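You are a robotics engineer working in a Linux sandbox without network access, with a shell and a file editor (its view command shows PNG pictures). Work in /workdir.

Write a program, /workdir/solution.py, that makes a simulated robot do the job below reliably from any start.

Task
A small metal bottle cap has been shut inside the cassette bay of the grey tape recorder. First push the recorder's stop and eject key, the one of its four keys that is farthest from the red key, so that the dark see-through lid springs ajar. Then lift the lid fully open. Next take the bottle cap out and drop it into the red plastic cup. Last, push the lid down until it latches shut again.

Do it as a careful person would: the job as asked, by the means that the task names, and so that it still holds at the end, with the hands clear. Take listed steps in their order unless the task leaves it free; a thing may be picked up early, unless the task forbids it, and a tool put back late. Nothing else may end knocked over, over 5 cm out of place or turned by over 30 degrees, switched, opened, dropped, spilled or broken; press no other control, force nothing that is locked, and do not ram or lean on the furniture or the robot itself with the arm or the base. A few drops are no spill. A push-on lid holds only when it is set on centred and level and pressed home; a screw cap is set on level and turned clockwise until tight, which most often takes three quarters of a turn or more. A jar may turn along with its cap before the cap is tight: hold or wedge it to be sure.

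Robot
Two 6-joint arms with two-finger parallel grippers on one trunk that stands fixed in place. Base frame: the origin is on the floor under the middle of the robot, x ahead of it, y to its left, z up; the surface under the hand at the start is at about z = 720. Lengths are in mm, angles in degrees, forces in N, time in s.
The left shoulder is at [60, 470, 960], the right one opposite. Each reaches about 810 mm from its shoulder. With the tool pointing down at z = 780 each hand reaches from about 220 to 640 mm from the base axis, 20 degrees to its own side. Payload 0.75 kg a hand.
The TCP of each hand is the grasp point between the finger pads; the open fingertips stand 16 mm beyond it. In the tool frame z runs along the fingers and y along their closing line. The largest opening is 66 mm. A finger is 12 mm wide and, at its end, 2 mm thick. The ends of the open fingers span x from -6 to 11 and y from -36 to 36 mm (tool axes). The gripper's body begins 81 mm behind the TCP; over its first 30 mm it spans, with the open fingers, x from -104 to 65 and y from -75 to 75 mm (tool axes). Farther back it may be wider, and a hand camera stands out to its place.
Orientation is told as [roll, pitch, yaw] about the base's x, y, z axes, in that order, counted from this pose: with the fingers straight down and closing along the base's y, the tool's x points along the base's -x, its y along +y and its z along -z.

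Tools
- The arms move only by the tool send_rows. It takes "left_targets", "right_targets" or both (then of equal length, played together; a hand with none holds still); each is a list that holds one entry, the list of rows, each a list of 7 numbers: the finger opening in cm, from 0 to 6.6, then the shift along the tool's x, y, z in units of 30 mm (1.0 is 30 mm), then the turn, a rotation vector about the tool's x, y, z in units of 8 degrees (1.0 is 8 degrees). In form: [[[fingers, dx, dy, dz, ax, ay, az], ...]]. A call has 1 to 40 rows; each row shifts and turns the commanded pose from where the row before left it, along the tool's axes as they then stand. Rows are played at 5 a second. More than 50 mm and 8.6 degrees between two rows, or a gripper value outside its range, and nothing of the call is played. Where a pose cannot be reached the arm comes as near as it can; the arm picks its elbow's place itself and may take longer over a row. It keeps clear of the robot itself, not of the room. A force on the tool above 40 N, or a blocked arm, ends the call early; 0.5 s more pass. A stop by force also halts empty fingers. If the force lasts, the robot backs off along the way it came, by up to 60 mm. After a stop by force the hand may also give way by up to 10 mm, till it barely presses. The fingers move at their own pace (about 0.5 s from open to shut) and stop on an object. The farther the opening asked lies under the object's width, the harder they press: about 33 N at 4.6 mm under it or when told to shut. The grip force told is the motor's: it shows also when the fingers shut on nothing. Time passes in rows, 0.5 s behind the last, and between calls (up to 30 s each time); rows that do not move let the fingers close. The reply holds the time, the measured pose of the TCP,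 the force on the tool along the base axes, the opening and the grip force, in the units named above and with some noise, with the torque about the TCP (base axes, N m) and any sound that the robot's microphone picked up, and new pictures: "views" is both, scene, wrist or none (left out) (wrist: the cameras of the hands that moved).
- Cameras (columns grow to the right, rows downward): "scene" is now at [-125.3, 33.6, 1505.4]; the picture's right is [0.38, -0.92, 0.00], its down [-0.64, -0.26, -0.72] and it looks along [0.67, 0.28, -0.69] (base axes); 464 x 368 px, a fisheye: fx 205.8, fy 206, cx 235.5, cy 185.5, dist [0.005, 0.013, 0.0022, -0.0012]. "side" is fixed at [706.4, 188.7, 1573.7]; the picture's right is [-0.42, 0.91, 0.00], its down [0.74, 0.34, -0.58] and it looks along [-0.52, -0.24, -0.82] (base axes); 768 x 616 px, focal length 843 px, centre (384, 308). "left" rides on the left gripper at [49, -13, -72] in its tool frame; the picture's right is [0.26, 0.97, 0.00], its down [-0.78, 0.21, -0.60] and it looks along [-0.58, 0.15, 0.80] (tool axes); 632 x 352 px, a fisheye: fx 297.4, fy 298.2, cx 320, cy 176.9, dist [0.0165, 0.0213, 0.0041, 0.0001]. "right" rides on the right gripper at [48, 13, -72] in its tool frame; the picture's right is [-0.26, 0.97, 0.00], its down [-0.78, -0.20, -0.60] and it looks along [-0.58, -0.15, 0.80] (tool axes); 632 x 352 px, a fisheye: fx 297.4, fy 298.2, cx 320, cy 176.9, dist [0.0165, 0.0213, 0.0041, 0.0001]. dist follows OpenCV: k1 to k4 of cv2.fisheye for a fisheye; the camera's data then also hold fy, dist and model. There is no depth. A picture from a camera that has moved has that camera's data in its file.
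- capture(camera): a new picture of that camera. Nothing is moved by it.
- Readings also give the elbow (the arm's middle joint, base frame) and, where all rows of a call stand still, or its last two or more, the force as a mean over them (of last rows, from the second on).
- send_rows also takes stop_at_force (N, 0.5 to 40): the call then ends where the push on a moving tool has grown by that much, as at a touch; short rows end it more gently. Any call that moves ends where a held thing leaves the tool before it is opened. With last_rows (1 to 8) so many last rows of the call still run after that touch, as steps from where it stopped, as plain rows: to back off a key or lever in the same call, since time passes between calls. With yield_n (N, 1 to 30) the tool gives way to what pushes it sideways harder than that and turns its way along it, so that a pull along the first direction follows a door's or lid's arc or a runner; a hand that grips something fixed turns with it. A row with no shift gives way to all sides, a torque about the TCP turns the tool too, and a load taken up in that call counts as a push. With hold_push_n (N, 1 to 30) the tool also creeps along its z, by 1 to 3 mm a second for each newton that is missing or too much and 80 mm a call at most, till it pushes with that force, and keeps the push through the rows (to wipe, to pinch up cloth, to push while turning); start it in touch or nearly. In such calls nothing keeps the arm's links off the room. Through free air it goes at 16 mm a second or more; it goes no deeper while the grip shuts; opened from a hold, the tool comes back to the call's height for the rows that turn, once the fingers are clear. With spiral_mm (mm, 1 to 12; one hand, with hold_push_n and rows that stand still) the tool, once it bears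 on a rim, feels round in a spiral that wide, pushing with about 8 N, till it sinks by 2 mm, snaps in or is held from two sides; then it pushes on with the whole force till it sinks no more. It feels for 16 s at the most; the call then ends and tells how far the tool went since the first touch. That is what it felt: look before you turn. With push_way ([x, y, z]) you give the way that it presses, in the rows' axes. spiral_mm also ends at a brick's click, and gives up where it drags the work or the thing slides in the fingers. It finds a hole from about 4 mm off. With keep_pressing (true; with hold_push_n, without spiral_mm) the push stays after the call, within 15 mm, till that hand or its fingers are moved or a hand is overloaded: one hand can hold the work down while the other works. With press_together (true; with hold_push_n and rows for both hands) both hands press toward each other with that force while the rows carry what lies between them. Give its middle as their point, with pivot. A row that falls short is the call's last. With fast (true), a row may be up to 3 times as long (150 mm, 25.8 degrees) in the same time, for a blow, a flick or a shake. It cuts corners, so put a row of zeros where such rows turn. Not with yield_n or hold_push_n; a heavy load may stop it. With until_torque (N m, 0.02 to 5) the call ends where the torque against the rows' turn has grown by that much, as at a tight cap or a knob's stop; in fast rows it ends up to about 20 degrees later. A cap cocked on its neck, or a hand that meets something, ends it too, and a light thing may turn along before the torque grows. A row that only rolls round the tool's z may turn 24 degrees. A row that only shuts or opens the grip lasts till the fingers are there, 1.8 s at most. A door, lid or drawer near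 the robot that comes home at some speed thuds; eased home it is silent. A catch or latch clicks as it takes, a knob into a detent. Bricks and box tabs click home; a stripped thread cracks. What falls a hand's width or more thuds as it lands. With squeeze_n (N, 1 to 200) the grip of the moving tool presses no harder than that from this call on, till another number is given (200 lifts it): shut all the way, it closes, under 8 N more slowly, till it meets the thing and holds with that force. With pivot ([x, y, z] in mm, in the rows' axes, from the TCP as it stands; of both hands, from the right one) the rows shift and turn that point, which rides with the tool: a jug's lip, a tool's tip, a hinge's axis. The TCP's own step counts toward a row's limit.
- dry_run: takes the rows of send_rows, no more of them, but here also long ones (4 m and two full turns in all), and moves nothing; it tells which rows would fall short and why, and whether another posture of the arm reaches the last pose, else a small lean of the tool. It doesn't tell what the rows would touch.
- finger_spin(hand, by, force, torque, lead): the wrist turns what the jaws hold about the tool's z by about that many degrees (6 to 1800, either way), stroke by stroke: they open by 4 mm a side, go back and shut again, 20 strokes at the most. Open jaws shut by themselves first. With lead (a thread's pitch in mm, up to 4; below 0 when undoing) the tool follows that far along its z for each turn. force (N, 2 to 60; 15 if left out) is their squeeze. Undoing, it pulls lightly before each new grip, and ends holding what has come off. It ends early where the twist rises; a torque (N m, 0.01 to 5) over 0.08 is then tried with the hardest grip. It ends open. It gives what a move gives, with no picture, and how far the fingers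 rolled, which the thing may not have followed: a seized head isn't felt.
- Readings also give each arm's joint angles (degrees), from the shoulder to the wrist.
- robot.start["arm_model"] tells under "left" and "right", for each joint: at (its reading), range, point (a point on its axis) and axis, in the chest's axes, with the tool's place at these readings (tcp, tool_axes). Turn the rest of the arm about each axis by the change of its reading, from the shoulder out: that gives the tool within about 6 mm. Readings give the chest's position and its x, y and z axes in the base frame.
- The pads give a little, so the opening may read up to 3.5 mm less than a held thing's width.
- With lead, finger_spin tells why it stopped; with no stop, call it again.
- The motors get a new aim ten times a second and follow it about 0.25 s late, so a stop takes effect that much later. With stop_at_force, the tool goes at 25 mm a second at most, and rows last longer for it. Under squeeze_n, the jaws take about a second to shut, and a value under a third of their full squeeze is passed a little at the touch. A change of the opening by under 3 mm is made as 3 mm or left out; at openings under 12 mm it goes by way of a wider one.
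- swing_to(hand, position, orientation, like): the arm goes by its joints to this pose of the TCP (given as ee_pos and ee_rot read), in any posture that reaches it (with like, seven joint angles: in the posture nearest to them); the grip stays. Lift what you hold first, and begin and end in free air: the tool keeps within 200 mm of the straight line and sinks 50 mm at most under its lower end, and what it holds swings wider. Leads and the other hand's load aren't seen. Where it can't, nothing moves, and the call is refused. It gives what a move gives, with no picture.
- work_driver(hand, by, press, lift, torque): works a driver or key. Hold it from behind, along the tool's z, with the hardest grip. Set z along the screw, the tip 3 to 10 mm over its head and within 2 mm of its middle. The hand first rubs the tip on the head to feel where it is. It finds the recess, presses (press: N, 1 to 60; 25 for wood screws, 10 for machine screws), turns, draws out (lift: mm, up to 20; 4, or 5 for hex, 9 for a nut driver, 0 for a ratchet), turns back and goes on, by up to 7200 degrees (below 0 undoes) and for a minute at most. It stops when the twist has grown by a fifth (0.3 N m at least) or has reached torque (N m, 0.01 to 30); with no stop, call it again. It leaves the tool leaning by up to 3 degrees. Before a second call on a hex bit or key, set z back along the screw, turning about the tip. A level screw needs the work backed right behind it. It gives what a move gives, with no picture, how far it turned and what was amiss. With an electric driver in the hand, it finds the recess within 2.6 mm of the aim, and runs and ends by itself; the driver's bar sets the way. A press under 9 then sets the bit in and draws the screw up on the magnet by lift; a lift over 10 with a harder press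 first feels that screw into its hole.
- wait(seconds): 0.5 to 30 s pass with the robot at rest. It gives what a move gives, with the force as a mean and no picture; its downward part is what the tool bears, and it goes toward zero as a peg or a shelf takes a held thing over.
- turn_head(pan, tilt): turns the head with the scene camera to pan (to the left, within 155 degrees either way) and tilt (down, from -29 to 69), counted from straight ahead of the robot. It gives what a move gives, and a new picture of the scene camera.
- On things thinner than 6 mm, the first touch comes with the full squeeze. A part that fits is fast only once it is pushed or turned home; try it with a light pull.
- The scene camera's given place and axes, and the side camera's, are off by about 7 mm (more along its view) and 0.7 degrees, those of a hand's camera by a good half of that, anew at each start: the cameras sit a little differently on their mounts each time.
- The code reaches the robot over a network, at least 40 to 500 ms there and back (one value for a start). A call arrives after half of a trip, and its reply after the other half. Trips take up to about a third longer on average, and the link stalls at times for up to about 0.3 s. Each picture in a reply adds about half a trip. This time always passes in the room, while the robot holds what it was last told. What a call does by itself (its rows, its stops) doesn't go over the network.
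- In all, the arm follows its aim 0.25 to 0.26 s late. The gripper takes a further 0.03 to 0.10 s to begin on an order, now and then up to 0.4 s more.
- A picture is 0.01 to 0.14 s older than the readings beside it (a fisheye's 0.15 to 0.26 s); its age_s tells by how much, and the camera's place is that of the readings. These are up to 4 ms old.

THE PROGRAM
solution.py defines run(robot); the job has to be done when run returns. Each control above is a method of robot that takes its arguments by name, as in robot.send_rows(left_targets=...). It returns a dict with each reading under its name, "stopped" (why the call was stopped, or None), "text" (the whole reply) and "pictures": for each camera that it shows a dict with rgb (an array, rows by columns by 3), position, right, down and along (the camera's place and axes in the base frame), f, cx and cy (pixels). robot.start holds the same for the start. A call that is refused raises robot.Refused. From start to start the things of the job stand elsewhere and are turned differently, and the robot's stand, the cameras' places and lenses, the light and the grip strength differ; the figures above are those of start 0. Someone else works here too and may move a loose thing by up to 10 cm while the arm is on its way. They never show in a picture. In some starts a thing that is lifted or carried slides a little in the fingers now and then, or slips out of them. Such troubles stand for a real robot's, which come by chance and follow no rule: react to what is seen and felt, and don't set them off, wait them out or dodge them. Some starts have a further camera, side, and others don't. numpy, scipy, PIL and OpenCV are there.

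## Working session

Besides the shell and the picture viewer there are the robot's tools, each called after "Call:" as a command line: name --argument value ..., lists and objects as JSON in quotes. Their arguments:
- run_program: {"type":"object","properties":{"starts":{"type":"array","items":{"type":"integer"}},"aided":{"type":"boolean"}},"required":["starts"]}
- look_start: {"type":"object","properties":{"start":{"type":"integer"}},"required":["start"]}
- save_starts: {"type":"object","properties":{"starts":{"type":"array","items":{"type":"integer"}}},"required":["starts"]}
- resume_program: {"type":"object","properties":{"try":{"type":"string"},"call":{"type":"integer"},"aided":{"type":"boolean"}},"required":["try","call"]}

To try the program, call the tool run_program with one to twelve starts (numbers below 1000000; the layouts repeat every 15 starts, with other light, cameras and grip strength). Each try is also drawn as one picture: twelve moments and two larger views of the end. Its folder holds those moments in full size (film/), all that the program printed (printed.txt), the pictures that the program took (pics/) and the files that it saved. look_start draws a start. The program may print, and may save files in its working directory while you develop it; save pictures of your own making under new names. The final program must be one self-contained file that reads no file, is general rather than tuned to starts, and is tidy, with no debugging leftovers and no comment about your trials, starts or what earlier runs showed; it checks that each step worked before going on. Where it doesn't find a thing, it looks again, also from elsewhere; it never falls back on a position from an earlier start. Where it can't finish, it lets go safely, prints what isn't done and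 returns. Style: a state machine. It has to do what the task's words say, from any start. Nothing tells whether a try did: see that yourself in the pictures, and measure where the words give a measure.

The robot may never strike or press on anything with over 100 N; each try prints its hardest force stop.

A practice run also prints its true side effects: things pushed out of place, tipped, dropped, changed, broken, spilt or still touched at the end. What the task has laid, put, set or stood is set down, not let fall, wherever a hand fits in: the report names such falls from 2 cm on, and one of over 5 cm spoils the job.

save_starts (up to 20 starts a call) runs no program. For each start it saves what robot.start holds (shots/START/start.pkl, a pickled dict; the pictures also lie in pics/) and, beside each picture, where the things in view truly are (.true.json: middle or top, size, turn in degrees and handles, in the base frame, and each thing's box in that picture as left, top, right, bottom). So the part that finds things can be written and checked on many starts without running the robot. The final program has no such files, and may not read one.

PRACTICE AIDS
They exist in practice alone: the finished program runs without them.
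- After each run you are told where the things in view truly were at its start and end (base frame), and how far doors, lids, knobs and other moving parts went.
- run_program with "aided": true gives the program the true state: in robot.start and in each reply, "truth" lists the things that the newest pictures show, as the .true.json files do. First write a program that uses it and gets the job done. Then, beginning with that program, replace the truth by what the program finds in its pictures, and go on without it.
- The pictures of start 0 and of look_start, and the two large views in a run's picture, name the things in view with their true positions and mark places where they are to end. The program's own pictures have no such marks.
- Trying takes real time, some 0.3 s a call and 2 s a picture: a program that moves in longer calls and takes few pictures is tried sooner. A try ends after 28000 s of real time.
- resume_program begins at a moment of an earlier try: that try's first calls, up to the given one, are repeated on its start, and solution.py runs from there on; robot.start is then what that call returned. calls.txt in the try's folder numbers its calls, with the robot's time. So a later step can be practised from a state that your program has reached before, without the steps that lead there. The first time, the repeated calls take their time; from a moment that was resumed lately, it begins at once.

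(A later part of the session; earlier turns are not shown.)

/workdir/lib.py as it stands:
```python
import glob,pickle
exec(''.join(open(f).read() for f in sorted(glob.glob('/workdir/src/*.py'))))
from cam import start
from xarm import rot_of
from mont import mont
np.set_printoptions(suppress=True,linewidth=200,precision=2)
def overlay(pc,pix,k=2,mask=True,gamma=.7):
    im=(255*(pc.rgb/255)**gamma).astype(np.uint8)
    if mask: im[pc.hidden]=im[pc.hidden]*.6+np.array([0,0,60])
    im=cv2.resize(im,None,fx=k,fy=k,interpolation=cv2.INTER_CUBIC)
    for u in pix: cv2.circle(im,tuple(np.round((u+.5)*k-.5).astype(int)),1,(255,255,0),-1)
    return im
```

Call:
run_program --starts '[0,1,2]' --aided true

```text
start 0: the program ran to its end; ended at 375 s after 198 calls; force stops 0; side effects: none; picture: runs/012_start0/film.png
truly, at the start (base frame, mm): tape stop and eject button middle [532.0, -79.0, 777.0], slid to -0.0 (shut 0.0, open 4.0); cassette lid middle [466.0, -130.0, 775.0], turned to -0.0 degrees (shut 0.0, open 100.0); plastic cup middle [311.0, 112.0, 770.0], turned 136.0 degrees; lid middle [320.0, 220.0, 930.0], turned 90.0 degrees; recorder plug middle [310.0, -10.0, 754.0], turned 90.0 degrees; water bottle middle [320.0, 220.0, 826.0], turned 90.0 degrees; recorder cord middle [426.0, 2.0, 733.0]; tape record button middle [532.0, -181.0, 777.0], slid to -0.0 (shut 0.0, open 4.0); tape recorder middle [440.0, -130.0, 746.0], turned 90.0 degrees; headphones middle [466.0, -385.0, 758.0], turned -90.0 degrees; tape play button middle [532.0, -147.0, 777.0], slid to -0.0 (shut 0.0, open 4.0); tape rewind button middle [532.0, -113.0, 777.0], slid to -0.0 (shut 0.0, open 4.0); flight case plug middle [310.0, -500.0, 754.0], turned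 90.0 degrees; record cleaning mat middle [600.0, 135.0, 721.0], turned 90.0 degrees
truly, at the end (base frame, mm): tape stop and eject button middle [533.0, -78.0, 777.0], slid to -0.0 (shut 0.0, open 4.0); cassette lid middle [412.0, -129.0, 820.0], turned to 100.0 degrees (shut 0.0, open 100.0); bottle cap middle [474.0, -131.0, 757.0], turned 64.0 degrees; plastic cup middle [311.0, 112.0, 770.0], turned 136.0 degrees; tape recorder middle [441.0, -129.0, 746.0], turned 90.0 degrees; tape rewind button middle [533.0, -112.0, 777.0], slid to -0.0 (shut 0.0, open 4.0); tape play button middle [533.0, -146.0, 777.0], slid to -0.0 (shut 0.0, open 4.0); tape record button middle [533.0, -180.0, 777.0], slid to -0.0 (shut 0.0, open 4.0); recorder cord middle [426.0, 3.0, 733.0]; recorder plug middle [310.0, -10.0, 754.0], turned 90.0 degrees; lid middle [320.0, 220.0, 930.0], turned 90.0 degrees; cassette middle [690.0, -110.0, 725.0], turned 81.0 degrees; cassette middle [665.0, -250.0, 725.0], turned 107.0 degrees; headphones middle [466.0, -385.0, 758.0], turned -90.0 degrees; record cleaning mat middle [600.0, 135.0, 721.0], turned 90.0 degrees; water bottle middle [320.0, 220.0, 826.0], turned 90.0 degrees
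truly, parts that move: tape stop and eject button slides from 0 (shut) to 4 (open) mm: -0 at the start, -0 to 4 on the way, -0 at the end; cassette lid turns from 0 (shut) to 100 (open) degrees: -0 at the start, -0 to 100 on the way, 100 at the end; tape record button slides from 0 (shut) to 4 (open) mm: -0 at the start, -0 to -0 on the way, -0 at the end; tape play button slides from 0 (shut) to 4 (open) mm: -0 at the start, -0 to -0 on the way, -0 at the end; tape rewind button slides from 0 (shut) to 4 (open) mm: -0 at the start, -0 to -0 on the way, -0 at the end
.7  775.5] err [-1.9 -0.4 -0.2] w 28.4   
  #179 grip (42,) {} w 42.4 F 0.1 moved [ 0.  -0.1  0.1] 
  #180 t344 r move [ 457.1 -127.7  813.5] err [1.4 0.8 5. ] w 42.4   
  #181 look  LID 100.0 cap [457, -130, 757] cup [311, 112, 770] der [441, -129, 746]
     fit True [ 437.2 -132.4  772.3    0.7   99.5    0.    -6.8   -3.2   -0.2   -1.8    1.6] n 272 q 0.66
XX trial 25 135 0 30 3 cap (array([ 16.,  -1., -15.]), 0) seen [ 16.6  -1.4 -17.3]
  #182 t347 r move [ 458.5 -131.6  806.7] err [-0.3 -1.7 -3.4] w 42.4   
  #183 look  LID 100.0 cap [457, -130, 757] cup [311, 112, 770] der [441, -129, 746]
     fit True [ 437.2 -132.4  772.3    0.7   99.5    0.2   -6.8   -3.3   -0.2   -1.7    1.5] n 283 q 0.63
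XX  at 32 1 [-1.6  1.6 32.9]
  #184 t350 r move [ 458.1 -131.1  789.4] err [-1.5  0.2 -0.6] w 42.4   
  #185 look  LID 100.0 cap [457, -130, 757] cup [311, 112, 770] der [441, -129, 746]
     fit True [ 437.2 -132.4  772.3    0.7   99.4    0.3   -6.8   -3.5   -0.2   -1.8    1.6] n 250 q 0.62
XX  at 15 1 [ 0.   1.2 19.7]
  #186 t353 r move [ 457.4 -130.2  779.2] err [-0.4 -0.2 -0.8] w 42.4   
  #187 look  LID 100.0 cap [457, -130, 757] cup [311, 112, 770] der [441, -129, 746]
     fit True [ 437.2 -132.4  772.3    0.6   99.4    0.4   -6.7   -3.7   -0.    -1.8    1.7] n 222 q 0.60
XX  at 6 1 [-1.   0.9  9.9]
  #188 t356 r move [ 457.  -129.1  769.6] err [1.8 0.2 5.3] w 42.8   
  #189 look  LID 100.0 cap [457, -130, 757] cup [311, 112, 770] der [441, -129, 746]
     fit True [ 437.2 -132.4  772.3    0.6   99.4    0.3   -6.7   -3.8   -0.1   -1.8    1.7] n 218 q 0.60
XX  seated 1 [-1.  -1.7  5.9]
  #190 grip (0,) {'squeeze': 30} w 23.6 F 33.0 moved [ 0.2  0.5 -0.1] 
  #191 look  LID 100.0 cap [463, -134, 773] cup [311, 112, 770] der [441, -129, 746]
XX  grip w 23.6 F 33.0 (array([22., -5.,  1.]), 55)
  #192 t363 r move [ 457.  -129.3  818.1] err [1.2 0.4 4.3] w 23.4   
  #193 t365 r move [ 457.  -129.3  818.1] err [-0.3  0.2  1. ] w 23.4   
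  #194 look  LID 100.0 cap [461, -135, 817] cup [311, 112, 770] der [441, -129, 746]
XX  lifted True w 23.4 (array([20., -6., 45.]), 55)
  #195 t369 r move [ 454.7 -123.1  775.1] err [0.9 0.8 2.2] w 23.4   
  #196 grip (42,) {} w 42.4 F 0.1 moved [-0.1 -0.1 -0.3] 
  #197 t374 r move [ 454.7 -123.1  813.1] err [0.6 0.2 2.2] w 42.4   
  #198 look  LID 100.0 cap [474, -131, 757] cup [311, 112, 770] der [441, -129, 746]
     fit True [ 437.2 -132.4  772.3    0.6   99.4   -0.3   -7.3   -3.3   -0.3   -1.8    1.5] n 227 q 0.70
XX no cap

start 1: the program ran to its end; ended at 151 s after 81 calls; force stops 0; side effects: none; picture: runs/012_start1/film.png
truly, at the start (base frame, mm): tape stop and eject button middle [582.0, -129.0, 777.0], slid to -0.0 (shut 0.0, open 4.0); cassette lid middle [516.0, -180.0, 775.0], turned to -0.0 degrees (shut 0.0, open 100.0); plastic cup middle [321.0, 56.0, 770.0], turned -172.0 degrees; lid middle [370.0, 170.0, 930.0], turned 90.0 degrees; water bottle middle [370.0, 170.0, 826.0], turned 90.0 degrees; recorder plug middle [360.0, -60.0, 754.0], turned 90.0 degrees; tape recorder middle [490.0, -180.0, 746.0], turned 90.0 degrees; headphones middle [516.0, -435.0, 758.0], turned -90.0 degrees; tape record button middle [582.0, -231.0, 777.0], slid to -0.0 (shut 0.0, open 4.0); tape play button middle [582.0, -197.0, 777.0], slid to -0.0 (shut 0.0, open 4.0); recorder cord middle [476.0, -48.0, 733.0]; tape rewind button middle [582.0, -163.0, 777.0], slid to -0.0 (shut 0.0, open 4.0); flight case plug middle [360.0, -550.0, 754.0], turned 90.0 degrees
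truly, at the end (base frame, mm): tape stop and eject button middle [581.0, -129.0, 777.0], slid to -0.0 (shut 0.0, open 4.0); cassette lid middle [460.0, -179.0, 820.0], turned to 100.0 degrees (shut 0.0, open 100.0); bottle cap middle [524.0, -181.0, 757.0], turned -125.0 degrees; plastic cup middle [321.0, 56.0, 770.0], turned -172.0 degrees; tape recorder middle [489.0, -179.0, 746.0], turned 90.0 degrees; tape rewind button middle [581.0, -163.0, 777.0], slid to -0.0 (shut 0.0, open 4.0); tape play button middle [580.0, -197.0, 777.0], slid to -0.0 (shut 0.0, open 4.0); tape record button middle [580.0, -231.0, 777.0], slid to -0.0 (shut 0.0, open 4.0); recorder cord middle [475.0, -47.0, 733.0]; recorder plug middle [360.0, -60.0, 754.0], turned 90.0 degrees; cassette middle [740.0, -160.0, 725.0], turned 81.0 degrees; lid middle [370.0, 170.0, 930.0], turned 90.0 degrees; cassette middle [715.0, -300.0, 725.0], turned 107.0 degrees; headphones middle [516.0, -435.0, 758.0], turned -90.0 degrees; record cleaning mat middle [650.0, 85.0, 721.0], turned 90.0 degrees; water bottle middle [370.0, 170.0, 826.0], turned 90.0 degrees
truly, parts that move: tape stop and eject button slides from 0 (shut) to 4 (open) mm: -0 at the start, -0 to 4 on the way, -0 at the end; cassette lid turns from 0 (shut) to 100 (open) degrees: -0 at the start, -0 to 100 on the way, 100 at the end; tape record button slides from 0 (shut) to 4 (open) mm: -0 at the start, -0 to -0 on the way, -0 at the end; tape play button slides from 0 (shut) to 4 (open) mm: -0 at the start, -0 to -0 on the way, -0 at the end; tape rewind button slides from 0 (shut) to 4 (open) mm: -0 at the start, -0 to -0 on the way, -0 at the end
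 -0.9] 
  #62 t124 r move [ 508.2 -180.6  818.5] err [ 0.4 -0.7  3.5] w 41.9   
  #63 look  LID 100.0 cap [506, -181, 757] cup [321, 56, 770] der [489, -179, 746]
     fit True [ 481.8 -187.8  771.6   -0.8  100.1   -5.1   -9.8   -8.2   -1.6   -3.9    1.4] n 240 q 0.68
XX trial 25 135 3 15 3 cap (array([ 17.,  -2., -15.]), 0) seen [ 18.3  -1.7 -17.5]
  #64 t127 r move [ 507.8 -182.6  810.8] err [-1.5 -0.9 -2.5] w 41.9   
  #65 look  LID 100.0 cap [506, -181, 757] cup [321, 56, 770] der [489, -179, 746]
     fit True [ 481.8 -187.8  771.6   -0.8  100.    -5.1   -9.8   -8.7   -1.5   -3.9    1.4] n 225 q 0.64
XX  at 32 1 [ 3.7  2.1 33. ]
  #66 t130 r move [ 508.1 -182.5  794.4] err [ 0.4 -0.7  0.3] w 41.9   
  #67 look  LID 100.0 cap [506, -181, 757] cup [321, 56, 770] der [489, -179, 746]
     fit True [ 481.8 -187.8  771.6   -0.8  100.    -5.2  -10.    -9.    -1.4   -3.9    1.5] n 215 q 0.65
XX  at 15 1 [ 1.5  0.6 20. ]
  #68 t132 r move [ 508.  -181.8  784.7] err [ 0.6 -0.   0.3] w 41.9   
  #69 look  LID 100.0 cap [506, -181, 757] cup [321, 56, 770] der [489, -179, 746]
     fit True [ 481.8 -187.8  771.6   -0.9  100.    -5.4  -10.2   -9.    -1.3   -3.9    1.5] n 192 q 0.63
XX  at 6 1 [ 2.  -0.3 10.9]
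  #70 t135 r move [ 507.8 -181.3  775.1] err [1.4 0.5 4.2] w 41.2   
  #71 look  LID 100.0 cap [506, -181, 757] cup [321, 56, 770] der [489, -179, 746]
     fit True [ 481.8 -187.8  771.6   -0.9  100.    -5.7   -9.9   -9.1   -1.4   -3.9    1.5] n 175 q 0.60
XX  seated 1 [ 2.  -1.2  5.2]
  #72 grip (0,) {'squeeze': 15} w 28.8 F 13.7 moved [1.4 1.2 0.1] 
  #73 look  LID 100.0 cap [509, -178, 757] cup [321, 56, 770] der [489, -179, 746]
XX  grip w 28.8 F 13.7 (array([ 20.,   1., -15.]), 0)
  #74 t141 r move [ 507.7 -180.9  823.2] err [-0.4  0.1  2. ] w 28.8   
  #75 t144 r move [ 507.8 -180.9  823.2] err [-0.5  0.5 -1.2] w 0.0  stopped in row 8 (right hand): the held thing left the tool; the commanded pose is now the measured one SHORT
  #76 look  LID 100.0 cap [524, -181, 757] cup [321, 56, 770] der [489, -179, 746]
XX  lifted False w 0.0 (array([ 35.,  -2., -15.]), 180)
  #77 grip (42,) {} w 41.9 F 0.1 moved [0.1 0.  0.3] 
  #78 t148 r move [ 507.8 -180.9  848.2] err [ 3.8 -0.3 13.6] w 41.9   
  #80 t151 r move [ 507.8 -180.9  818.2] err [-1.4  0.3 -4.8] w 41.9   
  #81 look  LID 100.0 cap [524, -181, 757] cup [321, 56, 770] der [489, -179, 746]
     fit True [ 481.8 -187.8  771.6   -0.8  100.    -5.2   -9.9   -8.4   -1.5   -3.8    1.3] n 237 q 0.66
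XX no cap

start 2: the program ran to its end; ended at 389 s after 218 calls; force stops 0; side effects: none; picture: runs/012_start2/film.png
truly, at the start (base frame, mm): tape stop and eject button middle [532.0, -79.0, 777.0], slid to -0.0 (shut 0.0, open 4.0); cassette lid middle [466.0, -130.0, 775.0], turned to -0.0 degrees (shut 0.0, open 100.0); plastic cup middle [363.0, 100.0, 770.0], turned 1.0 degrees; lid middle [320.0, 220.0, 930.0], turned 90.0 degrees; water bottle middle [320.0, 220.0, 826.0], turned 90.0 degrees; recorder plug middle [310.0, -10.0, 754.0], turned 90.0 degrees; recorder cord middle [426.0, 2.0, 733.0]; tape recorder middle [440.0, -130.0, 746.0], turned 90.0 degrees; tape rewind button middle [532.0, -113.0, 777.0], slid to -0.0 (shut 0.0, open 4.0); tape play button middle [532.0, -147.0, 777.0], slid to -0.0 (shut 0.0, open 4.0); tape record button middle [532.0, -181.0, 777.0], slid to -0.0 (shut 0.0, open 4.0); record cleaning mat middle [600.0, 135.0, 721.0], turned 90.0 degrees; headphones middle [466.0, -385.0, 758.0], turned -90.0 degrees
truly, at the end (base frame, mm): tape stop and eject button middle [533.0, -77.0, 777.0], slid to -0.0 (shut 0.0, open 4.0); cassette lid middle [413.0, -128.0, 820.0], turned to 99.9 degrees (shut 0.0, open 100.0); bottle cap middle [459.0, -128.0, 757.0], turned 77.0 degrees; plastic cup middle [363.0, 100.0, 770.0], turned 1.0 degrees; tape recorder middle [441.0, -128.0, 746.0], turned 90.0 degrees; tape rewind button middle [533.0, -111.0, 777.0], slid to -0.0 (shut 0.0, open 4.0); tape play button middle [533.0, -145.0, 777.0], slid to -0.0 (shut 0.0, open 4.0); tape record button middle [533.0, -179.0, 777.0], slid to -0.0 (shut 0.0, open 4.0); recorder cord middle [426.0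, 3.0, 733.0]; recorder plug middle [310.0, -10.0, 754.0], turned 90.0 degrees; lid middle [320.0, 220.0, 930.0], turned 90.0 degrees; cassette middle [690.0, -110.0, 725.0], turned 81.0 degrees; cassette middle [665.0, -250.0, 725.0], turned 107.0 degrees; headphones middle [466.0, -385.0, 758.0], turned -90.0 degrees; record cleaning mat middle [600.0, 135.0, 721.0], turned 90.0 degrees; water bottle middle [320.0, 220.0, 826.0], turned 90.0 degrees
truly, parts that move: tape stop and eject button slides from 0 (shut) to 4 (open) mm: -0 at the start, -0 to 3 on the way, -0 at the end; cassette lid turns from 0 (shut) to 100 (open) degrees: -0 at the start, -0 to 99.9 on the way, 99.9 at the end; tape rewind button slides from 0 (shut) to 4 (open) mm: -0 at the start, -0 to -0 on the way, -0 at the end; tape play button slides from 0 (shut) to 4 (open) mm: -0 at the start, -0 to -0 on the way, -0 at the end; tape record button slides from 0 (shut) to 4 (open) mm: -0 at the start, -0 to -0 on the way, -0 at the end
ve [ 455.3 -123.4  771.2] err [0.4 0.1 2.2] w 26.9   
  #199 grip (42,) {} w 42.0 F 0.0 moved [-0.1 -0.1  0. ] 
  #200 t359 r move [ 455.3 -123.4  809.2] err [-0.6 -1.1  0.7] w 42.0   
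  #201 look  LID 99.8 cap [461, -128, 757] cup [363, 100, 770] der [441, -129, 746]
     fit True [ 436.4 -129.9  771.6    0.1   99.1   -1.7   -4.5   -1.5   -0.3    0.1    0.1] n 216 q 0.65
XX trial 25 135 3 6 7 cap (array([ 20.,   1., -15.]), 0) seen [ 20.4   0.6 -17.7]
  #202 t361 r move [ 461.2 -127.5  803.9] err [-2.8 -2.1 -3.9] w 42.0   
  #203 look  LID 99.8 cap [461, -128, 757] cup [363, 100, 770] der [441, -129, 746]
     fit True [ 436.4 -129.9  771.6    0.2   99.1   -1.9   -4.5   -1.5   -0.2    0.     0. ] n 259 q 0.61
XX  at 32 1 [ 2.9  4.  33.1]
  #204 t364 r move [ 461.1 -126.7  786. ] err [-1.6 -0.9 -1.9] w 42.0   
  #205 look  LID 99.8 cap [461, -128, 757] cup [363, 100, 770] der [441, -129, 746]
     fit True [ 436.4 -129.9  771.6    0.1   99.1   -1.9   -4.    -1.5   -0.2   -0.2    0. ] n 219 q 0.61
XX  at 15 1 [ 2.6  1.4 18.4]
  #206 t367 r move [ 460.1 -126.4  775.7] err [1.2 1.4 1.1] w 42.0   
  #207 look  LID 99.8 cap [461, -128, 757] cup [363, 100, 770] der [441, -129, 746]
     fit True [ 436.4 -129.9  771.6    0.2   99.1   -1.8   -4.1   -1.9   -0.2   -0.2    0. ] n 200 q 0.59
XX  at 6 1 [ 3.4 -1.9 10.2]
  #208 t370 r move [ 460.3 -126.6  763.6] err [1.6 2.5 9.8] w 43.0   
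  #209 look  LID 99.8 cap [461, -128, 757] cup [363, 100, 770] der [441, -129, 746]
     fit True [ 436.5 -129.9  771.6    0.2   99.1   -2.2   -4.3   -1.8   -0.1   -0.4    0. ] n 190 q 0.61
XX  seated 1 [ 3.4 -2.8  7.3]
  #210 grip (0,) {'squeeze': 6} w 29.0 F 6.6 moved [ 1.2  0.9 -0.1] 
  #211 look  LID 99.8 cap [465, -126, 760] cup [363, 100, 770] der [441, -128, 746]
XX  grip w 29.0 F 6.6 (array([ 24.,   2., -12.]), 9)
  #212 t378 r move [ 460.3 -126.2  815.2] err [-1.6 -0.7 -0.2] w 29.0   
  #213 t380 r move [ 460.3 -126.2  815.2] err [-0.1 -0.  -1.1] w 29.0   
  #214 look  LID 99.8 cap [462, -130, 800] cup [363, 100, 770] der [441, -128, 746]
XX  lifted True w 29.0 (array([21., -2., 28.]), 8)
  #215 t384 r move [ 457.2 -124.2  772.2] err [-0.7 -0.1  1.3] w 28.7   
  #216 grip (42,) {} w 41.6 F 0.1 moved [-0.1 -0.1  0.1] 
  #217 t389 r move [ 457.2 -124.2  810.2] err [-1.2 -1.2  1.1] w 41.6   
  #218 look  LID 99.9 cap [459, -128, 757] cup [363, 100, 770] der [441, -128, 746]
     fit True [ 436.4 -129.9  771.6    0.1   99.1   -1.6   -4.6   -1.4   -0.3    0.1    0.1] n 217 q 0.65
```

```bash
cd /workdir && for s in 0 1 2; do echo start $s; grep -h "^XX" runs/012_start$s/printed.txt | grep -v "at 32\|at 15" | sed 's/array//g; s/XX//' | tr -s ' ' | awk '/trial/{printf "\n"} {printf "%s |", $0}' | sed 's/seen \[[^]]*\]//'; echo; done; python3 show.py 012_start1 71,73,76,81 1.5 2; cp v/a.png v/b.png; python3 show.py 012_start0 189,191,194,198 1.5 2
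```

```text
start 0

 trial 25 135 3 6 3 cap (([ 18., 0., -15.]), 0)  | at 6 1 [ 3. -0.3 9.9] | seated 1 [ 3.1 -1.4 5.3] | grip w 29.0 F 6.0 (([ 20., 2., -15.]), 0) | lifted True w 28.8 (([17., 0., 30.]), 1) |
 trial 25 135 3 15 3 cap (([ 18., -1., -15.]), 0)  | at 6 1 [ 1.5 -2. 10.9] | seated 1 [ 2.4 -2.5 6.4] | grip w 28.4 F 15.4 (([ 20., 1., -15.]), 0) | lifted True w 27.6 (([18., 1., 27.]), 1) |
 trial 25 135 0 6 3 cap (([ 19., -2., -15.]), 0)  | at 6 1 [-1. 0.5 8.6] | seated 1 [-2.3 -2.5 6.5] | grip w 28.6 F 6.1 (([ 20., 1., -15.]), 0) | lifted True w 28.4 (([16., 0., 29.]), 0) |
 trial 25 135 0 15 3 cap (([ 22., 1., -15.]), 0)  | at 6 1 [-1.1 -1.2 10.7] | seated 1 [-1.4 -1.6 6.5] | grip w 28.4 F 12.9 (([ 21., 3., -15.]), 0) | lifted False w 0.0 (([ 21., 4., -15.]), 0) |
 trial 20 140 3 6 3 cap (([ 21., 4., -15.]), 0)  | at 6 1 [ 3. 0.5 10.8] | seated 1 [ 2.5 -2.2 4.5] | grip w 29.2 F 4.0 (([ 24., 6., -14.]), 2) | lifted True w 29.2 (([22., 5., 32.]), 2) |
 trial 25 135 3 6 0 cap (([ 19., -2., -15.]), 0)  | at 6 1 [ 2.8 -0.6 11. ] | seated 1 [ 2.3 -3.3 5.3] | grip w 29.2 F 6.9 (([ 22., 0., -14.]), 4) | lifted True w 29.2 (([21., -2., 31.]), 3) |
 trial 25 135 3 6 -2 cap (([ 15., 1., -15.]), 0)  | at 6 1 [ 3.3 -1.6 11.3] | seated 1 [ 2.8 -2.4 7.7] | grip w 28.4 F 4.2 (([ 18., 2., -15.]), 0) | lifted True w 28.4 (([15., 2., 28.]), 1) |
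 trial 25 135 3 30 3 cap (([ 20., 0., -15.]), 0)  | at 6 1 [ 2.9 -0.5 10.1] | seated 1 [ 3.1 -0.2 5.5] | grip w 28.4 F 32.9 (([ 21., 1., -14.]), 2) | lifted True w 28.4 (([20., 1., 29.]), 3) |
 trial 25 135 0 30 3 cap (([ 16., -1., -15.]), 0)  | at 6 1 [-1. 0.9 9.9] | seated 1 [-1. -1.7 5.9] | grip w 23.6 F 33.0 (([22., -5., 1.]), 55) | lifted True w 23.4 (([20., -6., 45.]), 55) | no cap |
start 1

 trial 25 135 3 6 3 cap (([ 18., 0., -15.]), 0)  | at 6 1 [ 1.6 0.9 10.9] | seated 1 [2.7 1.3 4.8] | grip w 29.1 F 4.7 (([ 19., 0., -15.]), 0) | lifted True w 29.1 (([18., 2., 29.]), 0) |
 trial 25 135 3 15 3 cap (([ 17., -2., -15.]), 0)  | at 6 1 [ 2. -0.3 10.9] | seated 1 [ 2. -1.2 5.2] | grip w 28.8 F 13.7 (([ 20., 1., -15.]), 0) | lifted False w 0.0 (([ 35., -2., -15.]), 180) | no cap |
start 2

 trial 25 135 3 6 3 cap (([ 18., 0., -15.]), 0)  | at 6 1 [ 2.5 1.1 10. ] | seated 1 [ 2.2 -0.9 7.8] | grip w 29.0 F 5.6 (([ 20., 3., -15.]), 1) | lifted True w 29.0 (([18., 2., 26.]), 1) |
 trial 25 135 3 15 3 cap (([ 17., -1., -15.]), 0)  | at 6 1 [ 3.3 -1.5 9.4] | seated 1 [ 2.4 -3.1 7.4] | grip w 28.7 F 15.1 (([ 20., 1., -13.]), 2) | lifted True w 28.7 (([16., 0., 29.]), 2) |
 trial 25 135 0 6 3 cap (([ 18., 2., -15.]), 0)  | at 6 1 [-0.7 0.2 8.9] | seated 1 [-1. -2.8 7.6] | grip w 29.4 F 6.2 (([ 20., 4., -14.]), 1) | lifted True w 29.0 (([17., 4., 28.]), 1) |
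 trial 25 135 0 15 3 cap (([ 18., 0., -15.]), 0)  | at 6 1 [-0.6 0.9 10.5] | seated 1 [-0. -2.7 8. ] | grip w 28.3 F 14.9 (([ 20., 3., -14.]), 6) | lifted True w 28.7 (([16., 1., 28.]), 5) |
 trial 20 140 3 6 3 cap (([ 21., 0., -15.]), 0)  | at 6 1 [2.3 1.2 9.8] | seated 1 [ 3.7 -2.4 6.4] | grip w 29.0 F 6.2 (([ 23., 3., -14.]), 0) | lifted True w 29.0 (([21., 0., 28.]), 1) |
 trial 25 135 3 6 0 cap (([ 17., 0., -15.]), 0)  | at 6 1 [3. 0.1 9.5] | seated 1 [3. 0.3 7.4] | grip w 29.0 F 5.8 (([ 20., 3., -13.]), 7) | lifted True w 29.0 (([17., -1., 28.]), 7) |
 trial 25 135 3 6 -2 cap (([ 17., -1., -15.]), 0)  | at 6 1 [3.2 0.8 9.8] | seated 1 [ 0.9 -0.8 8. ] | grip w 29.0 F 4.1 (([ 19., 2., -15.]), 1) | lifted True w 29.0 (([17., 0., 27.]), 2) |
 trial 25 135 3 30 3 cap (([ 17., 0., -15.]), 0)  | at 6 1 [ 3. 1. 10.6] | seated 1 [ 1.6 -1.8 7.6] | grip w 28.3 F 25.6 (([19., 3., -8.]), 20) | lifted True w 28.3 (([14., 0., 33.]), 20) |
 trial 25 135 0 30 3 cap (([ 21., 0., -15.]), 0)  | at 6 1 [ 0.1 -0.2 9.3] | seated 1 [-1.8 -1.9 8.3] | grip w 27.3 F 25.8 (([29., -3., -5.]), 15) | lifted True w 26.9 (([24., -3., 35.]), 15) |
 trial 25 135 3 6 7 cap (([ 20., 1., -15.]), 0)  | at 6 1 [ 3.4 -1.9 10.2] | seated 1 [ 3.4 -2.8 7.3] | grip w 29.0 F 6.6 (([ 24., 2., -12.]), 9) | lifted True w 29.0 (([21., -2., 28.]), 8) |
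```

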